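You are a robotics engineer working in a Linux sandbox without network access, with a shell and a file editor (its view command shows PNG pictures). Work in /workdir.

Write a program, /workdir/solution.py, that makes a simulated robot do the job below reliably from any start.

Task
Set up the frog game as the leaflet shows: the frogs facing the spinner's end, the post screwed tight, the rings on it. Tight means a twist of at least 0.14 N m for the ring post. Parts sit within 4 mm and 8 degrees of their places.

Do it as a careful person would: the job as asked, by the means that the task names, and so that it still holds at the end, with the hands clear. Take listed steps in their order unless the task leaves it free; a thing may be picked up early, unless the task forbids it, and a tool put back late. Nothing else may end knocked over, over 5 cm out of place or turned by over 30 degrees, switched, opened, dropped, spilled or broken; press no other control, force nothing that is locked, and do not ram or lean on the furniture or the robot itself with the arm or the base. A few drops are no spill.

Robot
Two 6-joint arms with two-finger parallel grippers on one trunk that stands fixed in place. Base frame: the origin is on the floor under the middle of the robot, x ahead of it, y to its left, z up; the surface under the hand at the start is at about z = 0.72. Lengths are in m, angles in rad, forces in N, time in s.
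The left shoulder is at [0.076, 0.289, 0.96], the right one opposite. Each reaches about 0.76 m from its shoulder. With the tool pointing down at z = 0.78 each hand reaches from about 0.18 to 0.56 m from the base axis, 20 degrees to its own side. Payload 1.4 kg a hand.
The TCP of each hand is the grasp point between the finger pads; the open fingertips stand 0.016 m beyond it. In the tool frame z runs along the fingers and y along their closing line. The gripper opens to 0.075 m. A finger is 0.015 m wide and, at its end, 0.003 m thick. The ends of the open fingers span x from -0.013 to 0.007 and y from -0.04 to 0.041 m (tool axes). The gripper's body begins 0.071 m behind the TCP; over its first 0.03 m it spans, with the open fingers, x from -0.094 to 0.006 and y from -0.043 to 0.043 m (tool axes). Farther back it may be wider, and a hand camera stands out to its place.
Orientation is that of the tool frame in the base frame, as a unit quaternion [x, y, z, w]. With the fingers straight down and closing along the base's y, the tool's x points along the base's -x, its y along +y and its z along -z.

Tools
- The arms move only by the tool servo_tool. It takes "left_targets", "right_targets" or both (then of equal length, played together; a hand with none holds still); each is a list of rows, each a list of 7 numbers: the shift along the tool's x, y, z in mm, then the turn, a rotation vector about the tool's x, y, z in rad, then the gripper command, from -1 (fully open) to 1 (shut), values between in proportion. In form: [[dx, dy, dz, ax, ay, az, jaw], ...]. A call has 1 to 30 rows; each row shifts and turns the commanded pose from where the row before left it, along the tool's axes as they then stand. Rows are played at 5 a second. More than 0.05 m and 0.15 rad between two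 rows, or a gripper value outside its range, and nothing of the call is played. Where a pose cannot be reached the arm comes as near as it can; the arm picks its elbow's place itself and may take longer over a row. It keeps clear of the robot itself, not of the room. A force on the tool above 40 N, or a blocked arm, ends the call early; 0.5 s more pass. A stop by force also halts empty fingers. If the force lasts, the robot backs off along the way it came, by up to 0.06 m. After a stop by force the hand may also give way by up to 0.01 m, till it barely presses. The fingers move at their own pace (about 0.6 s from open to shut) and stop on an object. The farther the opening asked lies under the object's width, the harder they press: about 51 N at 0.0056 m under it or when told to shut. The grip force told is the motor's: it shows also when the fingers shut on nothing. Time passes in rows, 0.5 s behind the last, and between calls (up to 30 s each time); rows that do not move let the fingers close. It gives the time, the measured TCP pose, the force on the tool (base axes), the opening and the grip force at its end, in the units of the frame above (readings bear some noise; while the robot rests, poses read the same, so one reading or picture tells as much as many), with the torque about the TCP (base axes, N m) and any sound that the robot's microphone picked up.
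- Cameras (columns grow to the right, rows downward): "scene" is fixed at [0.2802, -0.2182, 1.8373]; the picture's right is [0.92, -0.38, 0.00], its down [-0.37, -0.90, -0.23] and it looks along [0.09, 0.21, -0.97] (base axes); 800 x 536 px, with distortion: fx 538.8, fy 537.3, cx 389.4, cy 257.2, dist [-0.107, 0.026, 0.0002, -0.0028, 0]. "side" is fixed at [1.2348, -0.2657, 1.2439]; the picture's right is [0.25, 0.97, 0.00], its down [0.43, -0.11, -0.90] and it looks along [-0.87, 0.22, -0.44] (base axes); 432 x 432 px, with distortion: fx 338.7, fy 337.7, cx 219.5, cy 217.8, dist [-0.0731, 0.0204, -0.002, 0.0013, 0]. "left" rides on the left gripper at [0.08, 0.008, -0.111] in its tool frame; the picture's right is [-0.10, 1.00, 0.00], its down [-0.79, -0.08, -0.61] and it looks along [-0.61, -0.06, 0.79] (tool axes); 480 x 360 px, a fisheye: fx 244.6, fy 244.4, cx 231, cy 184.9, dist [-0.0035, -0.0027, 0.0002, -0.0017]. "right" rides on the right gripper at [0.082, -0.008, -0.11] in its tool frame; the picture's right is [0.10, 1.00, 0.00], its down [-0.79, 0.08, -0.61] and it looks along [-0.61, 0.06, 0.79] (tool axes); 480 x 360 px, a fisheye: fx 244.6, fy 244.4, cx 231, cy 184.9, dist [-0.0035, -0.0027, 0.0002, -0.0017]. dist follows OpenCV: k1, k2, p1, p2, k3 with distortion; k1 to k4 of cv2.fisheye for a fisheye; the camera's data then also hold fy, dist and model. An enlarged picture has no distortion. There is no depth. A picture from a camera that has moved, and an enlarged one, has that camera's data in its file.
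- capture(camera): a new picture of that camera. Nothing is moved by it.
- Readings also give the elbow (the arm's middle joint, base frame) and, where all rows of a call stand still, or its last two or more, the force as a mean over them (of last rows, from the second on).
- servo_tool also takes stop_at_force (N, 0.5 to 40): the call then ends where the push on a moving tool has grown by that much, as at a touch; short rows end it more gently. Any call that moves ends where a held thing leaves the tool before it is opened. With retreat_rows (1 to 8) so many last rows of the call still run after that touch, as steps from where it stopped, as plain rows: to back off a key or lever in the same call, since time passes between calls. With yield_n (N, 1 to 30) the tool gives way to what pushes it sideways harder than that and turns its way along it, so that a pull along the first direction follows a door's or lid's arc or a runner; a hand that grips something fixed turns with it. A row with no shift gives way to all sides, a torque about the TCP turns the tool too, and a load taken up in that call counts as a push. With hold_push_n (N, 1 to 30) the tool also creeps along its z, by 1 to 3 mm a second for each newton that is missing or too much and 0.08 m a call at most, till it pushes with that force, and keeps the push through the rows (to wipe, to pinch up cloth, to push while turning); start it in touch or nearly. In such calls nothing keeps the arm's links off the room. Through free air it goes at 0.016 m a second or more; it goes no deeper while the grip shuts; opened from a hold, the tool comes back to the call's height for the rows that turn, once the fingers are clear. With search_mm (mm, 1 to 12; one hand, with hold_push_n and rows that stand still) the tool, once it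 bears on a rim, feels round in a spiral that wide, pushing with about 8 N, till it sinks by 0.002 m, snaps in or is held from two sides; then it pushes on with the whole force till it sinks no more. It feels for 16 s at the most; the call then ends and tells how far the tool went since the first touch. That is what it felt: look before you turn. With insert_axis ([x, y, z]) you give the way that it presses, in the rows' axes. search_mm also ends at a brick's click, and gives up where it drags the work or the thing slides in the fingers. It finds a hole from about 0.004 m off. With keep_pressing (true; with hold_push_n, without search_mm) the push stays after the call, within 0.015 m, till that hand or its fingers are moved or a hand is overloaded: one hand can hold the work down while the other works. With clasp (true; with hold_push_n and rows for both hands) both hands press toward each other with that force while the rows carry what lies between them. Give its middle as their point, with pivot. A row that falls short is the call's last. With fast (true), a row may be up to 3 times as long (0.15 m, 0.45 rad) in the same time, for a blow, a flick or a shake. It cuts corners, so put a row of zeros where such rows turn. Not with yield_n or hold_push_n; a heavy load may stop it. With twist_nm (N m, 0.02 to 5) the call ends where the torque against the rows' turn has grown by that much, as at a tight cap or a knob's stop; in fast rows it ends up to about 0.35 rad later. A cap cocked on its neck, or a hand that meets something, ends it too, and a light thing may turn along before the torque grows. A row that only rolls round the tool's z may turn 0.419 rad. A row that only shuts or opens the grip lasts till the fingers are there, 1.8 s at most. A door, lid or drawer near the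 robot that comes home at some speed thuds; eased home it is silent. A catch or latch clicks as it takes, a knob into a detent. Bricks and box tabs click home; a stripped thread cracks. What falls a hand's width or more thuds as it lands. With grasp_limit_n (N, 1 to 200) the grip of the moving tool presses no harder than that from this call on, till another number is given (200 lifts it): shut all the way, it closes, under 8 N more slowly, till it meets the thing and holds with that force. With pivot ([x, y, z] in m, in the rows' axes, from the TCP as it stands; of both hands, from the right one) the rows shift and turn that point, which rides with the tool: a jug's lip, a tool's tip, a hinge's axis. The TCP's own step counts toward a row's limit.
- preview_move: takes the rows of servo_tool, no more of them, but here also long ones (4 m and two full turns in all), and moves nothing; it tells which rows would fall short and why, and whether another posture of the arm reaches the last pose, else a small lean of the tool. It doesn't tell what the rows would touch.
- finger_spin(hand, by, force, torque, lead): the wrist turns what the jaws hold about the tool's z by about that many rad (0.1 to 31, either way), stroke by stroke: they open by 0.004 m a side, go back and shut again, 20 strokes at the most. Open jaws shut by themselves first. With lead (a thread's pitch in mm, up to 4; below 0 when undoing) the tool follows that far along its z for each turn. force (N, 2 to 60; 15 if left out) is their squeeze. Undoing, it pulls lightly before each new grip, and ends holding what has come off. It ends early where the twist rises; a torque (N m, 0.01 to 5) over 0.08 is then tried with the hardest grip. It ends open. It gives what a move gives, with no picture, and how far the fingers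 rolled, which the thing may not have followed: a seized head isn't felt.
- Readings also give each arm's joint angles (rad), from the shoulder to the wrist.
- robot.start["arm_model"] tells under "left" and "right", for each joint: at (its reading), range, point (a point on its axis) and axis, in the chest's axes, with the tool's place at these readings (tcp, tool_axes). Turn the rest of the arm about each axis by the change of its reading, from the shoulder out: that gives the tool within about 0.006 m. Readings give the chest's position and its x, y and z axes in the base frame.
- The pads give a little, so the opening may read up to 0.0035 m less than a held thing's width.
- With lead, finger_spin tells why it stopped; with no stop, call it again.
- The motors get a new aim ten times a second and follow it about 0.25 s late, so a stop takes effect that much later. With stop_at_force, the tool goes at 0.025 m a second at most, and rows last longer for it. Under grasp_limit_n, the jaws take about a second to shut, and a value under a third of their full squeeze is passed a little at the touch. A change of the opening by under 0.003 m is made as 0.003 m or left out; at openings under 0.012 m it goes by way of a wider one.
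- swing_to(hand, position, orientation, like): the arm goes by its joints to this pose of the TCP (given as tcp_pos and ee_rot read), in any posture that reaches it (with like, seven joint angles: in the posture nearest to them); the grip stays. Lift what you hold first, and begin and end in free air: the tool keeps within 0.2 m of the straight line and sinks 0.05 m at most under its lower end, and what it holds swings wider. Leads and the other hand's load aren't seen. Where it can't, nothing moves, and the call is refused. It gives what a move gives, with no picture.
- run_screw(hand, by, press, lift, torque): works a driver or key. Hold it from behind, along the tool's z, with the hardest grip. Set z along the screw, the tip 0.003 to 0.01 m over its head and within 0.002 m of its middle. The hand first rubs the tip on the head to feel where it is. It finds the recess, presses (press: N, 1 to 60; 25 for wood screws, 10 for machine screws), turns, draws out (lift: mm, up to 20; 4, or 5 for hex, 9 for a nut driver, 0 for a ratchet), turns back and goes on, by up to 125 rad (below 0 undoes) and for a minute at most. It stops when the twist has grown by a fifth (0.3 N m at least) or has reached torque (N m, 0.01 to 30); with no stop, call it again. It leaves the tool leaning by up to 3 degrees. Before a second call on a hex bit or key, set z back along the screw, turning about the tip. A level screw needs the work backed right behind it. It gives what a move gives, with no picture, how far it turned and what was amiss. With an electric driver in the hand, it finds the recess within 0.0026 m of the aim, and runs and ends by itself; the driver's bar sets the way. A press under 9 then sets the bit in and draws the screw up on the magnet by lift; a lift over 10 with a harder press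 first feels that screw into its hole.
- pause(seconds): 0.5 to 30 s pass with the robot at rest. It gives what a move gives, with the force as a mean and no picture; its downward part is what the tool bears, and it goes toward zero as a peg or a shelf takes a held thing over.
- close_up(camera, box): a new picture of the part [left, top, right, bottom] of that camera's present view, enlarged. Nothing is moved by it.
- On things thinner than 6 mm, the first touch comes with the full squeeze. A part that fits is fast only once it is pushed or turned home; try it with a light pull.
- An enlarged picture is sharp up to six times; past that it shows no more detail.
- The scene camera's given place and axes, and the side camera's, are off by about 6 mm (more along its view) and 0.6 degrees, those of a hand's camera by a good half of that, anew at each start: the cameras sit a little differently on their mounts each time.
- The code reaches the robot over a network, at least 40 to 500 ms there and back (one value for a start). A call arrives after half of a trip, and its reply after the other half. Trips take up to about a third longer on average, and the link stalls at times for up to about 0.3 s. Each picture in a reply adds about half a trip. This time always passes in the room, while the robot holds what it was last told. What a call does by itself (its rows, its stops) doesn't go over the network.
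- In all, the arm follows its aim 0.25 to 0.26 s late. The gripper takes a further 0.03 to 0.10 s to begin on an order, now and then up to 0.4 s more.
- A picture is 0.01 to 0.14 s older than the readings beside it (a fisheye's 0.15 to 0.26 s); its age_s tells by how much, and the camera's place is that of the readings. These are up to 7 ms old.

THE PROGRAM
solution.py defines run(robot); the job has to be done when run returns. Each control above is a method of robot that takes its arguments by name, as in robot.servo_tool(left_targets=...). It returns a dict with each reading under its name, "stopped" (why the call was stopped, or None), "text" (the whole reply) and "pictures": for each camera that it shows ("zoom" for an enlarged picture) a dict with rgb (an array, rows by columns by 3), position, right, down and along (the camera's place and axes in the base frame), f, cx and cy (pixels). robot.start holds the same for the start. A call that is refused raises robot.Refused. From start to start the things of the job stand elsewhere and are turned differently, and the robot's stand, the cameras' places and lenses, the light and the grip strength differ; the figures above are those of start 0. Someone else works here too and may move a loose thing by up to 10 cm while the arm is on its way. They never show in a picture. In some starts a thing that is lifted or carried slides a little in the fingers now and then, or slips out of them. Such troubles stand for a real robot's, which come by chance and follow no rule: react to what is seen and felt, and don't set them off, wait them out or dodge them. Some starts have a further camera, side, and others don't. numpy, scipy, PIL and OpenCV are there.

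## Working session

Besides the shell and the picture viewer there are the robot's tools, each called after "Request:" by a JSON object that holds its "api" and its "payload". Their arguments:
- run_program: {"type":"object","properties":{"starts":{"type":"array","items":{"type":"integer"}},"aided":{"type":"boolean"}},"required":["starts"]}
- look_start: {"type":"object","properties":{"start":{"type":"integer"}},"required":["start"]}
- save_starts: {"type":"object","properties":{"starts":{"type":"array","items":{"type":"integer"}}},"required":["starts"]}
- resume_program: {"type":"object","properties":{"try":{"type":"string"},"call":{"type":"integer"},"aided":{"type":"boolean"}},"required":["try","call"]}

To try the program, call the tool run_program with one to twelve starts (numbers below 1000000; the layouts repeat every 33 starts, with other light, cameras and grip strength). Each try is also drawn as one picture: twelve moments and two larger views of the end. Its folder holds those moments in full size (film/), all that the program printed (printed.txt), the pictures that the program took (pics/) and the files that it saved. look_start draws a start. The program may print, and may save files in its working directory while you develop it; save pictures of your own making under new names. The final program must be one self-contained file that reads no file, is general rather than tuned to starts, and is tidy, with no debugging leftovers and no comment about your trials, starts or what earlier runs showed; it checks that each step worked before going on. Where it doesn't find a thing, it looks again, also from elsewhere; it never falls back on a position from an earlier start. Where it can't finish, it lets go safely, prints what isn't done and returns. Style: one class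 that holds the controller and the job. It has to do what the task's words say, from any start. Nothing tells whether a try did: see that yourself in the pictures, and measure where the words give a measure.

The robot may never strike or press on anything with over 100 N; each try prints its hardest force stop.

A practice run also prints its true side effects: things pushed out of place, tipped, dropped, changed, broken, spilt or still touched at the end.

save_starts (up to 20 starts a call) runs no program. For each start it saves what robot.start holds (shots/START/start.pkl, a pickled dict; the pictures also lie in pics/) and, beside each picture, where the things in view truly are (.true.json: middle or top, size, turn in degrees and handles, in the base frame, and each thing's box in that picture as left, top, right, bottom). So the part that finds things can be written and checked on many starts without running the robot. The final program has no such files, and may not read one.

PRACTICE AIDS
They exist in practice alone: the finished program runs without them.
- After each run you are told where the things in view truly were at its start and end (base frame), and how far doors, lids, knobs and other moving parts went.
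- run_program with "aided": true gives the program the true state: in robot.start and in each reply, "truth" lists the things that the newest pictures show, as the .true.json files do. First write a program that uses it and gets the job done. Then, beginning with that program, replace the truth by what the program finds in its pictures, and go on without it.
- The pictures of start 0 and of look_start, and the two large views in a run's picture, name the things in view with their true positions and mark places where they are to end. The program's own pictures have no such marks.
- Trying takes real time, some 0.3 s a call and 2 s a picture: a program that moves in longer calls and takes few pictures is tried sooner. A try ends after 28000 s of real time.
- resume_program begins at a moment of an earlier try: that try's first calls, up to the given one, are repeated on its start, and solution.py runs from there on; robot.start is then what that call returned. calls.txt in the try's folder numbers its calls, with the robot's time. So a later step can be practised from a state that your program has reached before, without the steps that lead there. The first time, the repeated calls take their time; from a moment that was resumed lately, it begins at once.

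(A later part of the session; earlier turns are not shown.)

```bash
cd /workdir; cat src/h_handle.py | head -260
```

```text
    # ------------------------------------------------------------ planning

    def rate(self, arm, tools, openings, lift, maps):
        """What it costs to work at each tool pose, coming from lift above it; infinite where the arm cannot."""
        costs = np.full(len(tools), np.inf)
        good = np.flatnonzero(tools[:, 2, 2] < -0.1)
        room = np.minimum(self.joints(arm, tools[good])[1], self.joints(arm, shift(z=lift) @ tools[good])[1])
        good, room = good[room > 0.04], room[room > 0.04]
        for first in range(0, len(good), 500):
            some = good[first:first + 500]
            free = self.clearance(arm, tools[some], maps, openings[some]) > 0
            costs[some] = np.where(free[0], 2.0 * ~free[1] + 0.5 * ~free[2] + 0.2 / room[first:first + 500]
                                   + 2 * (1 + tools[some, 2, 2]), np.inf)
        return costs

    def rate_places(self, arm, kind, places, lift, maps, grips=slice(None), letting_go=False):
        """The cost of each grip (columns) at each place of a part (rows)."""
        openings = kind.widths[grips] + LET_GO if letting_go else kind.openings[grips]
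        tools = (np.asarray(places)[:, None] @ kind.grips[grips]).reshape(-1, 4, 4)
        return self.rate(arm, tools, np.tile(openings, len(places)), lift, maps).reshape(len(places), -1)

    def rate_step(self, step, maps):
        """The cost of a step for each arm, turn of the part and grip."""
        puts = np.full((2, len(step.kind.symmetry), len(step.kind.grips)), np.inf)
        goals = step.base.T @ step.place @ step.kind.symmetry
        for arm, put in zip(self.arms, puts):
            put[:, step.grips] = np.max([self.rate_places(arm, step.kind, goals @ S, step.lift, maps, step.grips, True)
                                         for S in step.sweep], axis=0)
        return puts

    def rate_picks(self, thing, maps):
        """The cost of taking a thing, for each arm and grip."""
        return np.array([self.rate_places(arm, thing.kind, [thing.T], HOVER, maps)[0] + thing.kind.costs
                         + thing.wear[arm.hand] + 0.3 * arm.parked for arm in self.arms])

    def plan(self, thing, step, clear_of=()):
        """The cheapest way to begin taking a thing to its place: straight there, or to a rest for a new grip.

        With clear_of, some reliefs, it is always to a rest where these are not in the way.
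        """
        kind, maps = thing.kind, self.maps([thing])
        picks, puts = self.rate_picks(thing, maps)[:, None], self.rate_step(step, maps)
        side, way, grip = np.unravel_index(np.argmin(picks + puts), puts.shape)
        best = Record(cost=np.inf if clear_of else (picks + puts).min(), thing=thing, arm=self.arms[side], grip=grip,
                      turn=kind.symmetry[way], rest=None)
        if best.cost > 7 and kind.name not in (*BOARDS, 'deck') and np.isfinite(picks).any():
            rests, table = self.rate_rests(thing, self.maps([thing], clear_of))
            proper = table + np.where(kind.costs < ROUGH, kind.costs, np.inf)
            onward = (proper + puts.min(1, keepdims=True)).min((0, 2))
            for _ in range(2 if len(rests) else 0):
                via = table + onward[:, None] + REGRIP
                if (picks + via).min() < best.cost:
                    side, way, grip = np.unravel_index(np.argmin(picks + via), via.shape)
                    best = Record(cost=(picks + via).min(), thing=thing, arm=self.arms[side], grip=grip, rest=rests[way])
                onward = (proper + via.min(1, keepdims=True)).min((0, 2))
        return best

    def rate_rests(self, thing, maps):
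        """Poses in which a thing could be set down on the table, and their costs for each arm, pose and grip."""
        kind, spots = thing.kind, self.free_spots(thing, maps)
        rests, table = [], []
        for rest in kind.rests:
            tools = rest @ kind.grips
            above = self.clearance(self.arms[0], shift(z=TABLE) @ tools, height_maps([]), kind.openings)[0] > 0
            grips = np.flatnonzero(above & (tools[:, 2, 2] < -0.1) & ((kind.costs < ROUGH) | (rest is kind.rests[0])))
            places = np.array([pose(spot) @ S @ shift(*-apply(rest, kind.middle)[:2]) @ rest
                               for spot in spots for S in turns(Z, 12)]).reshape(-1, 4, 4)
            costs = np.full((2, len(places), len(tools)), np.inf)
            for arm, cost in zip(self.arms, costs if spots else ()):
                cost[:, grips] = self.rate_places(arm, kind, places, HOVER, maps, grips)
            rests.append(places)
            table.append(costs)
        return np.concatenate(rests), np.concatenate(table, 1)

    def free_spots(self, thing, maps):
        """Up to 10 roomy spots, well apart, on the part of the table where the kit was laid out."""
        taken = (maps[0] > TABLE + MM) | ~self.mat
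        room = cv2.distanceTransform((~taken).astype(np.uint8), cv2.DIST_L2, 5) * CELL
        places = (np.indices(MAP_SIZE).transpose(1, 2, 0) + 0.5) * CELL + MAP_LOW
        worth = np.where(room > thing.kind.radius + 0.004, np.minimum(room, 0.07) + 0.1 - 0.1 * places[..., 0], 0)
        spots = []
        while len(spots) < 10 and worth.max() > 0:
            spot = places[np.unravel_index(np.argmax(worth), worth.shape)]
            worth[np.linalg.norm(places - spot, axis=2) < 0.05] = 0
            spots.append((*spot, TABLE))
        return spots

    def mark_mat(self):
        """Notes the area among the things as they were found: that much is surely table."""
        corners = np.concatenate([apply(thing.T, thing.kind.model.corners)[:, :2] for thing in self.standing()])
        self.mat = np.zeros(MAP_SIZE, np.uint8)
        cv2.fillConvexPoly(self.mat, cv2.convexHull(((corners - MAP_LOW) / CELL).astype(np.int32)[:, ::-1].copy()), 1)
        self.mat = self.mat > 0

    # ------------------------------------------------------------ taking and setting down

    def reach_over(self, arm, T, lift):
        """A tool pose raised by lift, or by as much of it as the arm can."""
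        tools = np.array([shift(z=z) @ T for z in np.linspace(lift, 0, 9)])
        return tools[np.argmax(self.joints(arm, tools)[1] > 0.03)]

    def grasp(self, arm, thing, index):
        """Looks at a thing from over one of its grips and shuts the hand on it; False if it lies otherwise than thought."""
        kind = thing.kind
        grip, width, opening = kind.grips[index], kind.widths[index], kind.openings[index]
        corners, skin, planned = apply(thing.T, kind.model.corners), apply(thing.T, kind.skin), thing.T @ grip
        lift = np.clip(corners[:, 2].max() + 0.012 - apply(planned, PAD * MM)[2], 0.03, 0.065)
        hover = self.reach_over(arm, planned, lift)
        wide = max(opening, 60 * MM)
        wide = wide if self.clearance(arm, hover[None], self.maps(), wide)[1] > 0 else opening
        self.take_over(arm)
        blind = self.in_sight(skin, (hover @ arm.mount)[:3, 3], [thing]).mean() < 0.4
        aside = (blind or kind.face.any()) and self.go_and_see(skin, 0.21, [arm], [thing], face=thing.T[:3, :3] @ kind.face)
        if not aside:
            self.travel(arm, hover, wide)
        seen = self.insist(arm, self.shoot(arm, around(corners, 0.02)), thing, 0.014)
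        self.update(thing, seen, grip[:3, 3])
        goal = seen @ grip
        moved = gap(planned, goal)
        if np.linalg.norm(moved[:3]) > 0.015 or np.linalg.norm(moved[3:]) > 0.15 or not np.isfinite(
                self.rate_places(arm, kind, [thing.T], 0.02, self.maps([thing]), [index])[0, 0]):
            return False
        hover, rough = pose(Z * (hover - goal)[2, 3]) @ goal, kind.costs[index] >= ROUGH
        if aside:
            self.travel(arm, hover, opening)
            if not blind:
                goal = self.see_edge_on(arm, thing, seen) @ grip
        else:
            self.glide(arm, hover, speed=0.5, opening=opening)
        self.glide(arm, shift(z=-1.5 * MM * rough) @ goal, speed=0.4, free=not rough)
        self.settle(arm, goal, (3 if rough else 1.3) * MM)
        self.note('at grip', miss=gap(goal, self.tool(arm)) / ([MM] * 3 + [DEG] * 3))
        self.jaws(arm, 0.0)
        self.note('shut', width=arm.width / MM, force=self.reply[arm.hand + '_grip_force'], miss=gap(goal, self.tool(arm)) / ([MM] * 3 + [DEG] * 3))
        if not (4 * MM if rough else width - 4 * MM) < arm.width < width + 2 * MM:
            self.jaws(arm, opening)
            self.glide(arm, hover, speed=0.5)
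            self.wear_out(arm, thing, index)
            return False
        arm.grip = arm.taken = inverse(nudge(grip, gap(goal, self.tool(arm)) * (1, 0, 1, 0, 1, 0)))
        arm.held, arm.idle_bias, arm.held_width, arm.aim, arm.origin = thing, arm.bias, width, arm.q, goal
        return True

    def see_edge_on(self, arm, board, T):
        """The pose T of a board, corrected across its thickness by a look along it."""
        model, screens = board.kind.model, self.screens(arm, [board])
        view = self.shoot(arm, around(apply(T, model.corners), 0.02))
        fit = max((refine(view, model, U, U, spread((0.7, 3, 0.7), (0.7, 0.3, 1)), screens, (6, 4, 2.5, 1.4, 0.8))
                   for U in (T @ shift(y=y * MM) for y in range(-6, 7, 3))), key=lambda fit: fit.support)
        self.note('edge-on', view, model, fit, screens, off=gap(T, fit.T) / ([MM] * 3 + [DEG] * 3))
        return fit.T if fit.support > board.kind.known and fit.count > 25 else T

    def wear_out(self, arm, thing, index):
        """Makes a grip that has failed, and those like it, dearer for the next plan."""
        grips = thing.kind.grips
        apart = np.linalg.norm((grips - grips[index])[:, :3] * (1, 1, 1, 20), axis=(1, 2))
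        thing.wear[arm.hand] += np.exp(-apart ** 2 / 0.2)

    def lift(self, arm):
        arm.held.placed, arm.held.rack, arm.held.relief = False, None, None
        self.glide(arm, self.reach_over(arm, self.tool(arm), 0.04), speed=0.35)

    def in_hand(self, arm, shifts, turns):
        """Information on the held thing's pose, from how far it may shift and turn about the pads (tool axes)."""
        slopes = np.eye(6)
        slopes[:3, 3:] = np.cross(np.eye(3), apply(inverse(arm.taken), PAD * MM)).T
        slopes = np.kron(np.eye(2), arm.taken[:3, :3]) @ slopes
        return slopes.T @ spread(shifts, turns) @ slopes

    def see_held(self, arm, view):
        """Corrects the pose of the held thing in the hand, by much only if it has clearly slid; gives how well it fits."""
        kind, tool, screens = arm.held.kind, self.tool(arm), self.screens(arm, self.things)
        T = tool @ arm.taken
        fit, slid = [refine(view, kind.model, T, T, trust, screens, blurs) for trust, blurs in (
            (self.in_hand(arm, (1.2, 0.4, 1.5), (0.4, 0.5, 0.4)), (4, 2.5, 1.5, 0.8)),
            (self.in_hand(arm, (4, 0.4, 4), (0.5, 4, 0.5)), (12, 8, 5, 3, 2, 1.3, 0.8)))]
        doubt = 0.035 + 0.6 * np.linalg.norm(gap(T, slid.T)[3:])
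        if slid.support > max(fit.support + doubt, 0.45) and not kind.face.any():
            fit, arm.taken = slid, inverse(tool) @ slid.T
        self.note('held ' + kind.name, view, kind.model, fit, screens, off=gap(T, fit.T) / ([MM] * 3 + [DEG] * 3), slid=fit is slid)
        if fit.support > 0.45:
            arm.grip = inverse(tool) @ fit.T
        arm.held.T = tool @ arm.grip
        return fit.support

    def watch(self, arm, step, goal):
        """Has the other arm see from the side how a part sits in this hand, over its place at goal."""
        kind, tool = arm.held.kind, self.tool(arm)
        T = tool @ arm.grip
        other = self.go_and_see(apply(T, kind.skin), 0.28, [other for other in self.arms if other is not arm],
                                face=tool[:3, 1], beside=apply(tool, arm.body.points))
        if other:
            view = self.shoot(other, around(apply(goal, kind.model.corners), max(0.05, 0.1 - kind.radius)))
            tool = self.see_base(other, view, step.base) @ step.place @ inverse(goal) @ tool
            T, trust = tool @ arm.grip, self.in_hand(arm, (12, 0.5, 12), (0.5, 8, 0.5))
            guesses = [tool @ at(*PAD) @ spin(Y * angle * DEG) @ at(*-PAD) @ arm.grip for angle in range(-16, 17, 4)]
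            screens, reach = self.screens(other, [arm.held]), 0.012 / pixel_size(view, T[:3, 3])
            fit = max((refine(view, kind.model, slide(view, kind.model, U, reach, 3, screens)[1], U, trust, screens,
                              (6, 4, 2.5, 1.4, 0.8)) for U in guesses), key=lambda fit: fit.support)
            self.note('watch', view, kind.model, fit, screens, off=gap(T, fit.T) / ([MM] * 3 + [DEG] * 3))
            if fit.support > 0.5:
                arm.grip = arm.taken = inverse(tool) @ fit.T
            self.park(other)

    def let_go(self, arm, T):
        """Opens the hand round a thing that now rests at T, and rises clear of it."""
        thing, arm.held, arm.bias = arm.held, None, arm.idle_bias
        thing.T = T
        self.relax(arm, min(arm.held_width + LET_GO, OPEN))
        lift = apply(T, thing.kind.model.corners)[:, 2].max() + 0.015 - apply(self.tool(arm), PAD * MM)[2]
        arm.aim = arm.q
        self.glide(arm, self.reach_over(arm, self.tool(arm), np.clip(lift, 0.03, 0.07)), speed=0.4)

    def set_down(self, arm, T):
        """Stands the held thing on the table at T."""
        kind = arm.held.kind
        self.travel(arm, shift(z=0.02) @ T @ inverse(arm.grip))
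        self.see_held(arm, self.shoot(arm, around(apply(self.tool(arm) @ arm.grip, kind.model.corners), 0.015)))
        self.glide(arm, shift(z=0.006) @ T @ inverse(arm.grip), speed=0.3)
        self.press(arm, (T, np.zeros(6), 2), (T, wrench(-1.5 * T[2, :3], kind.middle), 2))
        self.let_go(arm, resting(kind, self.tool(arm) @ arm.grip))

    # ------------------------------------------------------------ bringing the tray within reach

    def strain(self, T, picks):
        """How hard the boards are to put in with the tray at T, given the cost of each grip at the rack."""
        total = 0.0
        for name, base, place in (step for step in STEPS if step[0] in BOARDS):
            kind, least = self.kinds[name], np.inf
            goals = shift(z=0.025) @ T @ (DECK if base == 'deck' else np.eye(4)) @ place @ kind.symmetry
            for arm, costs in zip(self.arms, picks[name]):
                tools = goals[:, None] @ kind.grips[np.isfinite(costs)]
                room = self.joints(arm, tools)[1]
                least = np.min(costs[np.isfinite(costs)] + 2 * (1 + tools[..., 2, 2]) + 0.2 / np.maximum(room, 0.1)
                               + 20 * np.maximum(0.1 - room, 0), initial=least)
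            total += np.clip(least - EASY, 0, 30)
        return total

    def plan_drag(self):
        """The pull at one of its walls that helps the most and leaves the tray near its place; None if none helps."""
        tray, kind, maps = self.tray, self.tray.kind, self.maps([self.tray])
        picks = {name: np.min([self.rate_picks(board, self.maps([board])) for board in self.loose(name)], axis=0)
                 for name in BOARDS}
        best, grabs = Record(cost=self.strain(tray.T, picks) - 0.6, way=None), self.rate_picks(tray, maps)
        pads, rim = np.round(kind.grips[:, :3] @ np.r_[PAD * MM, 1], 4), kind.model.rows[:, :3] * (1, 1, 0)
        for point in np.unique(pads, axis=0) if best.cost > 0 else ():
            costs = np.where((pads == point).all(1), grabs, np.inf)
            side, grip = np.unravel_index(np.argmin(costs), costs.shape)
            for S in turns(Z, 24) if costs.min() < 5 else ():
                places = [tray.T]
                for length in np.arange(1, 8) * 0.01:
                    places.append(dragged(places[-1], point, 0.01 * S[:3, 0]))
                    moved = gap(self.home, places[-1])
                    if (np.linalg.norm(moved[:2]) > 0.038 or abs(moved[5]) > 20 * DEG
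                            or headroom(maps, apply(places[-1], rim))[1].min() < -MM):
                        break
                    cost = self.strain(places[-1], picks) + 0.1 * costs.min() + 8 * length
                    if cost < best.cost and np.isfinite(self.rate_places(self.arms[side], kind, places, HOVER, maps, [grip])).all():
                        best = Record(cost=cost, arm=self.arms[side], grip=grip, point=point, way=length * S[:3, 0])
        return None if best.way is None else best
```

```bash
cd /workdir; cat src/h_handle.py | tail -n +261
```

```text
    def drag(self, arm, point, way):
        """Slides the held tray by a point of it, pulling just as hard as that takes."""
        start, length = resting(self.tray.kind, self.tool(arm) @ arm.grip), np.linalg.norm(way)
        pull, gone, T = 4 * unit(way), 0.0, start
        while gone < length - MM and np.linalg.norm(pull) < 22:
            goal = dragged(start, point, unit(way) * min(gone + 5 * MM, length + 2 * MM))
            goal = turned(goal, [wrap(heading(T) - heading(goal)) / DEG], point)[0]
            self.press(arm, (goal, wrench(pull @ goal[:3, :3], point), 2))
            T = self.tool(arm) @ arm.grip
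            pull = pull + 160 * (apply(goal, point) - apply(T, point)) * (1, 1, 0)
            gone = (apply(T, point) - apply(start, point)) @ unit(way)
            self.note('drag', pull=pull, gone=gone / MM, off=gap(start, T) / ([MM] * 3 + [DEG] * 3))
        self.press(arm, (resting(self.tray.kind, T), np.zeros(6), 4))
        self.let_go(arm, resting(self.tray.kind, self.tool(arm) @ arm.grip))

    # ------------------------------------------------------------ putting parts in

    def aim_at(self, arm, step, over):
        """Looks at the held part and at its place, and brings it to over(place); gives the place as this arm sees it."""
        kind = arm.held.kind
        goal = step.base.T @ step.place
        for again in range(3):
            held = apply(self.tool(arm) @ arm.grip, kind.model.corners)
            view = self.shoot(arm, np.r_[held, around(apply(goal, kind.model.corners), max(0.03, 0.1 - kind.radius))])
            doubt = self.see_held(arm, view) < 0.56 or step.tries > (1 if kind.face.any() else 2)
            seen = self.see_base(arm, view, step.base)
            self.update(step.base, seen, step.place[:3, 3])
            goal = seen @ step.place
            if doubt and not again and kind.name in ENTRIES:
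                self.watch(arm, step, goal)
            tool = over(goal) @ inverse(arm.grip)
            way = np.linalg.norm((tool - self.tool(arm))[:2, 3])
            self.glide(arm, tool, speed=0.4)
            if way < 5 * MM:
                break
        self.settle(arm, tool, 1.5 * MM)
        return goal

    def jiggle(self, arm, T, down, stir):
        """Bears lightly on the held part at T and stirs it ever harder, so that it finds its seat."""
        sizes, angles = np.r_[np.linspace(0.3, 1, 26), 0.5, 0], np.arange(28) * np.pi / 4
        self.press(arm, *[(T, wrench(np.r_[size * np.multiply(stir, (np.cos(angle), np.sin(angle))), -down]), 1)
                          for size, angle in zip(sizes, angles)])

    def insert(self, arm, step):
        """Puts the held part into its socket: it lands on one corner, slides till that is caught, and comes upright."""
        kind = arm.held.kind
        depth, half, lean, skew = ENTRIES[kind.name]
        depth, half = depth * MM, np.array(half) * MM
        inset = np.array((3.5, 2.5) if kind.face.any() else (4.2, 4.2)) * MM

        def entering(place, sides, height, short=0.0, shares=(1, 1, 1)):
            corner, angles = np.r_[sides * half, 0], np.r_[sides * lean, sides.prod() * skew] * shares * DEG
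            tilt = spin(Z * angles[2]) @ spin(Y * angles[0]) @ spin(-X * angles[1])
            return place @ pose(corner + np.r_[-short * sides * inset, height]) @ tilt @ pose(-corner)

        goal = step.base.T @ step.place
        ways = np.array(list(itertools.product((1, -1), repeat=2)))
        tools = np.array([entering(goal, sides, depth, 1) @ inverse(arm.grip) for sides in ways])
        costs = self.rate(arm, tools, np.full(4, arm.width), 0.01, self.maps())
        for k, sides in enumerate(ways):
            give = self.give(arm, tools[k], apply(goal, np.r_[sides * half, 0])) @ goal[:3, :2] @ (sides * (1, 0.5))
            costs[k] += 3 * unit(give)[2]
        sides = ways[np.argsort(costs)[(step.tries - 1) % max(1, np.isfinite(costs).sum())]]
        self.travel(arm, entering(goal, sides, depth + 0.015, 1) @ inverse(arm.grip))
        goal = self.aim_at(arm, step, lambda place: entering(place, sides, depth + 0.003, 1))
        low, high, edge = np.r_[sides * half, 0], np.r_[sides * half * (-1, 1), 0], np.r_[sides * half * (0, 1), 0]
        along, across, rim = sides[0] * X, sides[1] * Y, depth - 4.5 * MM

        def within(height):
            miss = apply(inverse(goal) @ self.tool(arm) @ arm.grip, [low, high]) - [low, high]
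            return miss[:, 2].max() < height and np.abs(miss[:, 1]).max() < 5 * MM

        def tell(tag):
            T = inverse(goal) @ self.tool(arm) @ arm.grip
            self.note(f'{tag:8}', low=(apply(T, low) - low) / MM * np.r_[sides, 1], high=(apply(T, high) - high) / MM * np.r_[sides, 1],
                      rot=turn_of(T) / DEG, sides=sides)
        tell('over')
        self.press(arm, (entering(goal, sides, rim, 1), np.zeros(6), 4))
        tell('landed')
        self.press(arm, (entering(goal, sides, rim, -0.3), wrench(0.8 * along + 0.4 * across - 1.6 * Z, low), 4),
                   (entering(goal, sides, rim, -0.5), wrench(3 * along + 0.8 * across - 1.8 * Z, low), 4))
        tell('corner')
        self.press(arm, (entering(goal, sides, rim, -0.5, (0, 1, 1)), wrench(2.5 * along + 0.6 * across, low) + wrench(-2.8 * Z, edge), 5))
        tell('level')
        self.press(arm, (entering(goal, sides, rim, 0, (0, 1, 0)), wrench(0.5 * along + 2 * across - 2.5 * Z, edge), 5))
        tell('edge')
        self.press(arm, (entering(goal, sides, rim, 0, 0), wrench(0.3 * along + across - 2.5 * Z, edge), 6))
        tell('upright')
        if within(depth - 3.5 * MM):
            self.press(arm, (goal, wrench(-2.5 * Z), int(depth / 0.006) + 1))
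            tell('home')
            if not within(min(0.4 * depth, 4 * MM)):
                self.jiggle(arm, goal, 2.5, (1.3, 1.3))
                tell('jiggled')
            if within(min(0.4 * depth, 6 * MM)):
                return True
        self.relax(arm)
        self.glide(arm, shift(z=depth + 0.01) @ goal @ inverse(arm.grip), speed=0.3)
        return False

    def lower(self, arm, step):
        """Lowers the held part straight onto its pegs, stud or forks, and stirs it till it sinks."""
        kind = arm.held.kind
        mouth, force, stir = LOWERINGS[kind.name]
        mouth, stir = mouth * MM, np.array(stir) * min(0.85 + 0.15 * step.tries, 1.6)
        goal = step.base.T @ step.place
        self.travel(arm, shift(z=mouth + 0.012) @ goal @ inverse(arm.grip))
        goal = self.aim_at(arm, step, lambda place: shift(z=mouth + 0.004) @ place)

        def height():
            return apply(inverse(goal) @ self.tool(arm) @ arm.grip, kind.middle)[2] - kind.middle[2]

        def tell(tag):
            self.note(f'{tag:8}', off=gap(goal, self.tool(arm) @ arm.grip) / ([MM] * 3 + [DEG] * 3))
        tell('over')
        self.press(arm, (goal @ shift(z=mouth - 0.005), np.zeros(6), 4), (goal @ shift(z=mouth / 3), wrench(-force / 2 * Z), 3))
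        tell('landed')
        if height() > 0.55 * mouth:
            self.jiggle(arm, goal @ shift(z=0.7 * mouth), force, stir)
            tell('jiggled')
        self.press(arm, (goal, wrench(-1.5 * force * Z), 3))
        tell('home')
        home = height() < 0.5 * mouth
        if not home:
            self.relax(arm)
            self.glide(arm, shift(z=mouth + 0.01) @ goal @ inverse(arm.grip), speed=0.3)
        return home

    # ------------------------------------------------------------ screwing

    def run_down(self, arm, twists):
        """Turns the held post clockwise by its shaft till it sits and the fingers slip; notes each stroke's twist."""
        seat = upright(self.tool(arm) @ arm.grip)
        angles, opening, rest = np.arange(-22, 23) * 0.1, arm.held_width + LET_GO, np.zeros(6)
        tools = np.array([seat @ spin(-Z * angle) @ inverse(arm.grip) for angle in angles])
        costs = self.rate(arm, tools, np.full(len(tools), opening), 0.005, self.maps())
        stops = np.r_[angles[0], angles[(costs > max(2, costs[22] + 1)) | np.isinf(costs)], angles[-1]]
        last = max(stops[stops > 0].min() - 0.1, 0.5)
        first = max(stops[stops < 0].max() + 0.1, last - 2.4)
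        angle, total, slips, least = 0.0, 0.0, 0, 0 if twists else 15
        while True:
            self.press(arm, (seat @ spin(-Z * angle), wrench(-2 * Z), 2),
                       (seat @ spin(-Z * last), rest, int((last - angle) / 0.14) + 1))
            twists.append(arm.twist)
            total, angle = total + last - angle, first
            slips += total > least and arm.twist > np.median(twists[:8]) + SNUG
            self.note('stroke', total=total, M=arm.twist, first=first, last=last)
            if slips > 1 or total > least + 9:
                return
            self.jaws(arm, opening)
            self.press(arm, *[(seat @ spin(-Z * first), rest, rows) for rows in (int((last - first) / 0.14) + 1, 1)])
            self.learn(arm)
            self.jaws(arm, 0.0)

    def grasp_post(self, post, grips, sweep):
        """Takes the post on its stud by one of these grips, with room to turn by sweep; gives the arm."""
        for _ in range(4):
            places, maps = [post.T @ spin(-Z * angle) for angle in np.linspace(0, sweep, 3)], self.maps([post])
            costs = np.array([self.rate_places(arm, post.kind, places, HOVER, maps, grips).max(0) + arm.parked
                              + post.wear[arm.hand][grips] for arm in self.arms])
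            side, index = np.unravel_index(np.argmin(costs), costs.shape)
            if np.isfinite(costs.min()) and self.grasp(self.arms[side], post, grips[index]):
                return self.arms[side]
        raise RuntimeError('the post could not be taken on its stud')

    def find_turn(self, arm, post):
        """Sees how the foot of the post is turned."""
        view = self.shoot(arm, around(apply(post.T, post.kind.model.corners), 0.01))
        fit = hunt(view, post.kind.model, turned(post.T, range(0, 60, 10)), 0.008, spread(2, (0.5, 0.5, 10)),
                   self.screens(arm, [post]), 10)
        self.note('turn', view, post.kind.model, fit, yaw=np.degrees(heading(fit.T)) % 60)
        post.T = pose(post.T[:3, 3], upright(fit.T)[:3, :3])

    def tighten(self, arm, twist):
        """Turns the post, held by its foot, in small steps till this twist is felt; gives whether it was."""
        seat = self.tool(arm) @ arm.grip
        for angle in np.arange(1, 21) * 0.02:
            self.press(arm, (seat @ spin(-Z * angle), np.zeros(6), 1))
            self.note('tighten', angle=angle, M=arm.twist, w=arm.width / MM)
            if arm.twist > twist:
                return True
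        return False

    def screw_on(self, step):
        """Screws the post, which stands on its stud, down and then tight; gives whether it got tight."""
        post = step.part
        arm = self.holder() or self.grasp_post(post, step.grips, STROKE)
        post.placed = True
        self.run_down(arm, step.twists)
        self.let_go(arm, step.base.T @ step.place)
        self.find_turn(arm, post)
        arm = self.grasp_post(post, np.flatnonzero(post.kind.widths == 24 * MM), 0.4)
        tight = self.tighten(arm, np.median(step.twists[:8]) + TIGHT)
        self.let_go(arm, post.T)
        return tight

    def lower_ring(self, arm, step):
        """Takes the held ring, which is on the post, as far down as there is room for the hand."""
        goal = step.base.T @ step.place
        heights = np.arange(0, (step.seat - step.place)[2, 3], -2 * MM)
        tools = np.array([shift(z=z) @ goal @ inverse(arm.grip) for z in heights])
        costs = self.rate(arm, tools, np.full(len(tools), arm.held_width + LET_GO), 0.0, self.maps())
        lowest = max(np.argmax(np.r_[costs, np.inf] > costs[0] + 1.5) - 1, 0)
        self.note('ring', down=heights[lowest] / MM, left=(heights[lowest] - heights[-1]) / MM)
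        self.press(arm, (shift(z=heights[lowest]) @ goal, np.zeros(6), 2 + lowest // 3))

    def inspect(self, arm, thing, step):
        """Looks whether a part that was let go sits at its place; else notes where it is, or that it is lost."""
        kind, eyes = thing.kind, []
        corners, skin = apply(thing.T, kind.model.corners), apply(thing.T, kind.skin)
        for again in range(3):
            if again or kind.face.any():
                self.go_and_see(skin, 0.21, [arm], [thing], eyes, thing.T[:3, :3] @ kind.face)
            view = self.shoot(arm, np.r_[corners, around(thing.T[:3, 3], 0.06)])
            eyes.append(view.camera[:3, 3])
            seat, screens = self.see_base(arm, view, step.base, sure=False) @ step.seat, self.screens(arm, [thing])
            seats = [seat @ S for S in turns(X, 24)[:6 if kind.name == 'spinner' else 1]]
            home = max((refine(view, kind.model, T, T, in_frame(spread((1.5, 1.5, 0.8), (0.5, 0.5, 1)), T), screens,
                               (6, 4, 2.5, 1.4, 0.8)) for T in seats), key=lambda fit: fit.support)
            guesses = [shift(z=share * step.depth) @ home.T for share in (0.5, 1, -1)[:3 if kind.name == 'ring' else 2]]
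            other = max((hunt(view, kind.model, [T], 0.01, spread(3, 4), screens, level=False) for T in guesses),
                        key=lambda fit: fit.support)
            fit = other if other.support > home.support + 0.04 else home
            off = np.abs(apply(fit.T, kind.feet) - apply(seat, kind.feet)).max(0)
            astray = off[2] > 0.55 * step.depth or off[:2].max() > 6 * MM
            self.note('inspect', view, kind.model, home, screens, off=gap(seat, home.T) / ([MM] * 3 + [DEG] * 3))
            self.note('  other', view, kind.model, other, screens, off=gap(seat, other.T) / ([MM] * 3 + [DEG] * 3), z=off / MM, astray=astray)
            if fit.support > kind.known and not astray:
                return True
            if fit.support > kind.known and again and not self.overlaps(kind, fit.T, [thing]):
                thing.T = fit.T
                return False
        thing.lost = True
        return False
```

```bash
cd /workdir; cat src/f_control.py
```

```text
class FrogGame:
    """The controller and the job."""

    def __init__(self, robot):
        self.robot = robot
        self.kinds = make_kinds()
        self.lenses = robot.start['pictures']
        self.scene = camera_told(self.lenses['scene'])
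        self.arms = [self.make_arm(hand) for hand in HANDS]
        self.things = []
        self.plate = relief(trunk_shape(), np.eye(4))
        self.read(robot.start)
        for arm in self.arms:
            self.resync(arm)

    # ------------------------------------------------------------ the arms

    def make_arm(self, hand):
        told = pose_read(self.robot.start, hand)
        return Record(hand=hand, offsets=np.zeros(6), base=np.eye(4), bias=np.zeros(6), opening=OPEN, held=None,
                      slack=np.zeros(6), load=np.zeros(6),
                      mount=inverse(told) @ camera_told(self.lenses[hand]), mount_support=0.0,
                      body=hand_points(hand), parked=False)

    def read(self, reply):
        self.reply = reply
        for arm in self.arms:
            if arm.hand + '_tcp_pos' in reply:
                arm.q = ((joints_read(reply, arm.hand) + arm_joints(arm.hand, pose_read(reply, arm.hand))[0]) / 2
                         - BACKLASH * np.clip((arm.slack + arm.load) / PLAY, -1, 1))
                arm.width, arm.twist = reply[arm.hand + '_gripper_width'], reply[arm.hand + '_moment'][2]
        return reply

    def resync(self, arm):
        """Takes the arm's command to stand where the arm is."""
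        arm.aim, arm.slack, arm.load, arm.push = arm.q, np.zeros(6), np.zeros(6), np.zeros(6)
        arm.command = arm_chain(arm.hand, arm.q + arm.bias)[0]

    def tool(self, arm, q=None):
        """The true pose of the tool, as far as the arm is calibrated."""
        return arm.base @ arm_chain(arm.hand, (arm.q if q is None else q) + arm.offsets)[0]

    def joints(self, arm, T):
        return arm_joints(arm.hand, inverse(arm.base) @ T, arm.offsets)

    def rows(self, arm, aims, loads, openings):
        """Rows that take the joints through aims, leading by their friction and by the loads they are to bear."""
        rows = []
        for q, load, opening in zip(aims, loads, openings):
            arm.slack = np.clip(arm.slack + 10 * (q + load - arm.aim - arm.load), -PLAY, PLAY)
            command = arm_chain(arm.hand, q + arm.bias + arm.slack + load)[0]
            start, count = arm.command, max(1, int(np.ceil(row_length(arm.command, command) / 1.1)))
            for k in range(count):
                step = gap(arm.command, blend(start, command, (k + 1) / count))
                arm.command = nudge(arm.command, step)
                rows.append([float(v) for v in (*step[:3] / MM, *step[3:], np.clip(1 - 2 * opening / OPEN, -1, 1))])
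            arm.aim, arm.load, arm.opening = q, load, opening
        return rows

    def play(self, arm, aims, loads=None, openings=None):
        loads = np.zeros((len(aims), 6)) if loads is None else loads
        openings = np.broadcast_to(arm.opening if openings is None else openings, len(aims))
        self.send(arm, self.rows(arm, aims, loads, openings))

    def send(self, arm, rows):
        arm.parked = False
        for first in range(0, len(rows), 30):
            reply = self.read(self.robot.servo_tool(**{arm.hand + '_targets': rows[first:first + 30]}))
            if reply['stopped'] or 'out of reach' in reply['text']:
                self.resync(arm)
                if "robot's body" in reply['text']:
                    self.back_off(arm)
                raise RuntimeError(f"the {arm.hand} arm was stopped: {reply['stopped'] or 'out of reach'}")
        if self.slipped(arm):
            raise RuntimeError(f'the {arm.held.kind.name} has left the hand')

    def back_off(self, arm):
        """Takes a hand one long step away from its shoulder."""
        tool = self.tool(arm)
        q = self.joints(arm, pose(0.03 * unit((tool[:3, 3] - arm_base(arm.hand)) * (1, 1, 0))) @ tool)[0]
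        self.read(self.robot.servo_tool(**{arm.hand + '_targets': self.rows(arm, [q], [np.zeros(6)], [arm.opening])}))
        self.resync(arm)

    def slipped(self, arm):
        return arm.held is not None and arm.opening == 0 and arm.width < 2 * MM

    def learn(self, arm):
        """After a move through free air: puts what the joints missed down to their load."""
        miss = arm.aim - arm.q
        change = np.clip(miss - 0.7 * np.clip(miss, -0.005, 0.005), -0.06, 0.06)
        arm.bias = arm.bias + change
        arm.slack = np.clip(arm.slack + miss - change, -PLAY, PLAY)
        arm.aim = arm.q

    def follow(self, arm, path, speed=1.0, opening=None, free=True):
        """Moves along a path of joint angles from the present aim on; speed is in longest rows, for all or each."""
        path = np.array([arm.aim, *path])
        tools = [arm_chain(arm.hand, q)[0] for q in path]
        way = np.cumsum(np.r_[0, np.array([row_length(a, b) + 1e-9 for a, b in zip(tools, tools[1:])]) / speed])
        ends = paced(way[-1])
        self.play(arm, np.array([np.interp(ends, way, column) for column in path.T]).T, openings=opening)
        if free:
            self.learn(arm)

    def line(self, arm, *goals):
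        """The joint path along straight lines through tool poses."""
        tools, start = [], self.tool(arm, arm.aim)
        for goal in goals:
            count = int(3 * row_length(start, goal)) + 1
            tools += [pose(start[:3, 3] + (goal - start)[:3, 3] * share, blend(start, goal, share)[:3, :3])
                      for share in np.arange(1, count + 1) / count]
            start = goal
        path, room = self.joints(arm, np.array(tools))
        if room.min() < -0.04:
            raise RuntimeError(f'the {arm.hand} arm cannot reach along its way')
        return path

    def glide(self, arm, *goals, **how):
        self.follow(arm, self.line(arm, *goals), **how)

    def settle(self, arm, goal, within):
        """Brings the tool to a pose in free air, to within so many metres."""
        for _ in range(4):
            miss = gap(self.tool(arm), goal)
            if np.linalg.norm(miss[:3]) + 0.04 * np.linalg.norm(miss[3:]) < within:
                return
            self.glide(arm, goal, speed=0.5)

    def jaws(self, arm, opening):
        arm.opening = opening
        self.send(arm, [[0.0] * 6 + [float(1 - 2 * opening / OPEN)]])

    def press(self, arm, *stages):
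        """Takes the held part through stages: a pose, the wrench that it is to exert there, and a count of rows."""
        aims, loads = [], []
        start, back = self.tool(arm, arm.aim) @ arm.grip, inverse(arm.grip)
        for goal, push, count in stages:
            push = np.kron(np.eye(2), goal[:3, :3]) @ push
            for share in np.arange(1, count + 1) / count:
                T = blend(start, goal, share)
                aims.append(self.joints(arm, T @ back)[0])
                slopes = arm_slopes(arm.hand, aims[-1] + arm.offsets, apply(inverse(arm.base), T[:3, 3]))
                loads.append(slopes.T @ (arm.push + share * (push - arm.push)) / STIFFNESS)
            start, arm.push = goal, push
        self.play(arm, aims, loads)

    def give(self, arm, tool, point):
        """How far a point that rides on the tool yields for each newton (base axes)."""
        slopes = arm_slopes(arm.hand, self.joints(arm, tool)[0] + arm.offsets, apply(inverse(arm.base), point))[:3]
        return slopes / STIFFNESS @ slopes.T

    def relax(self, arm, opening=None):
        """Takes all push off the arm where it stands, and then sets its jaws."""
        arm.aim, arm.slack, arm.load, arm.push = arm.q, np.zeros(6), np.zeros(6), np.zeros(6)
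        self.play(arm, [arm.q] * 2, openings=[arm.opening, arm.opening if opening is None else opening])

    def maps(self, without=(), more=()):
        """Height maps of all that stands or last stood on the table, of the robot's own trunk and of more reliefs."""
        for thing in self.standing(without):
            if thing.relief is None or np.abs(gap(thing.relief[0], thing.T)).max() > 0.001:
                thing.relief = thing.T, relief(thing.kind.model, thing.T)
        last_seen = [thing for thing in self.missing() if thing.relief]
        return height_maps([self.plate, *more] + [thing.relief[1] for thing in self.standing(without) + last_seen])

    def clearance(self, arm, tools, maps, openings=None, load=None):
        """The least room under the hand at each tool pose, for each berth; load are more points that ride along."""
        openings = np.broadcast_to(arm.opening if openings is None else openings, len(tools))
        points, margin = arm.body.points + arm.body.opening * openings[:, None, None], arm.body.margin
        if load is not None:
            points = np.concatenate([points, np.broadcast_to(load, (len(tools), *load.shape))], 1)
            margin = np.r_[margin, np.zeros(len(load))]
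        return (headroom(maps, points @ tools[:, :3, :3].transpose(0, 2, 1) + tools[:, None, :3, 3]) - margin).min(-1)

    def travel(self, arm, goal, opening=None):
        """Takes the tool to a far pose: up out of the things, over them by the joints, and down."""
        maps = self.maps()
        load = apply(arm.grip, arm.held.kind.skin) if arm.held else None
        widest = max(arm.opening, opening or 0)

        def room_along(path):
            return self.clearance(arm, np.array([self.tool(arm, q) for q in path]), maps, widest, load)[2]

        def ascent(T):
            path, room = self.joints(arm, np.array([shift(z=z) @ T for z in np.arange(0, 0.2, 0.008)]))
            done = (room_along(path) > 0.015) | (np.r_[room[1:], -1] < min(room[0], 0.03))
            return path[:np.argmax(done) + 1]

        def detours(q):
            """Free ways to stay at q, or to lift or unfold the arm from there."""
            low, high = np.minimum(JOINT_LOW + (0, 0.1, 0.45, 0, 0, 0), q), np.maximum(JOINT_HIGH - 0.1, q)
            ways = [np.linspace(q, np.clip(q + count * np.array(step), low, high), count + 1) for count in (2, 4, 8, 14)
                    for step in ((0, -0.035, 0, 0.035, 0, 0), (0, 0, -0.04, 0.04, 0, 0))]
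            return [q[None]] + [way for way in ways for room in [room_along(way)] if room.min() >= min(room[0], 0.012)]

        up, down = ascent(self.tool(arm, arm.aim)), ascent(goal)[::-1]
        count = int(np.abs(down[0] - up[-1]).max() / 0.04) + 4
        wanted = np.minimum(0.012 + 0.012 * np.minimum(np.arange(count), np.arange(count)[::-1]), 0.03)
        best, path = -np.inf, None
        for start, end in sorted(itertools.product(detours(up[-1]), detours(down[0])), key=lambda ends: sum(map(len, ends))):
            over = np.linspace(start[-1], end[-1], count)
            spare = (room_along(over) - wanted).min()
            if spare > best:
                best, path = spare, np.concatenate([up, start, over, end[::-1], down])
            if spare >= 0:
                break
        if best < 0: self.note('tight way', spare=best / MM)
        self.follow(arm, path, np.interp(room_along(path), (0.005, 0.03), (0.4, 1.0)), opening)

    def park(self, arm):
        if not arm.parked:
            side = SIDE[arm.hand]
            self.travel(arm, pose((0.15, 0.53 * side, 1.02), turn(Z * side * 1.2) @ turn(-Y * 0.3) @ DOWN))
            arm.parked = True

    def take_over(self, arm):
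        """Makes way for an arm."""
        for other in self.arms:
            if other is not arm:
                self.park(other)
```

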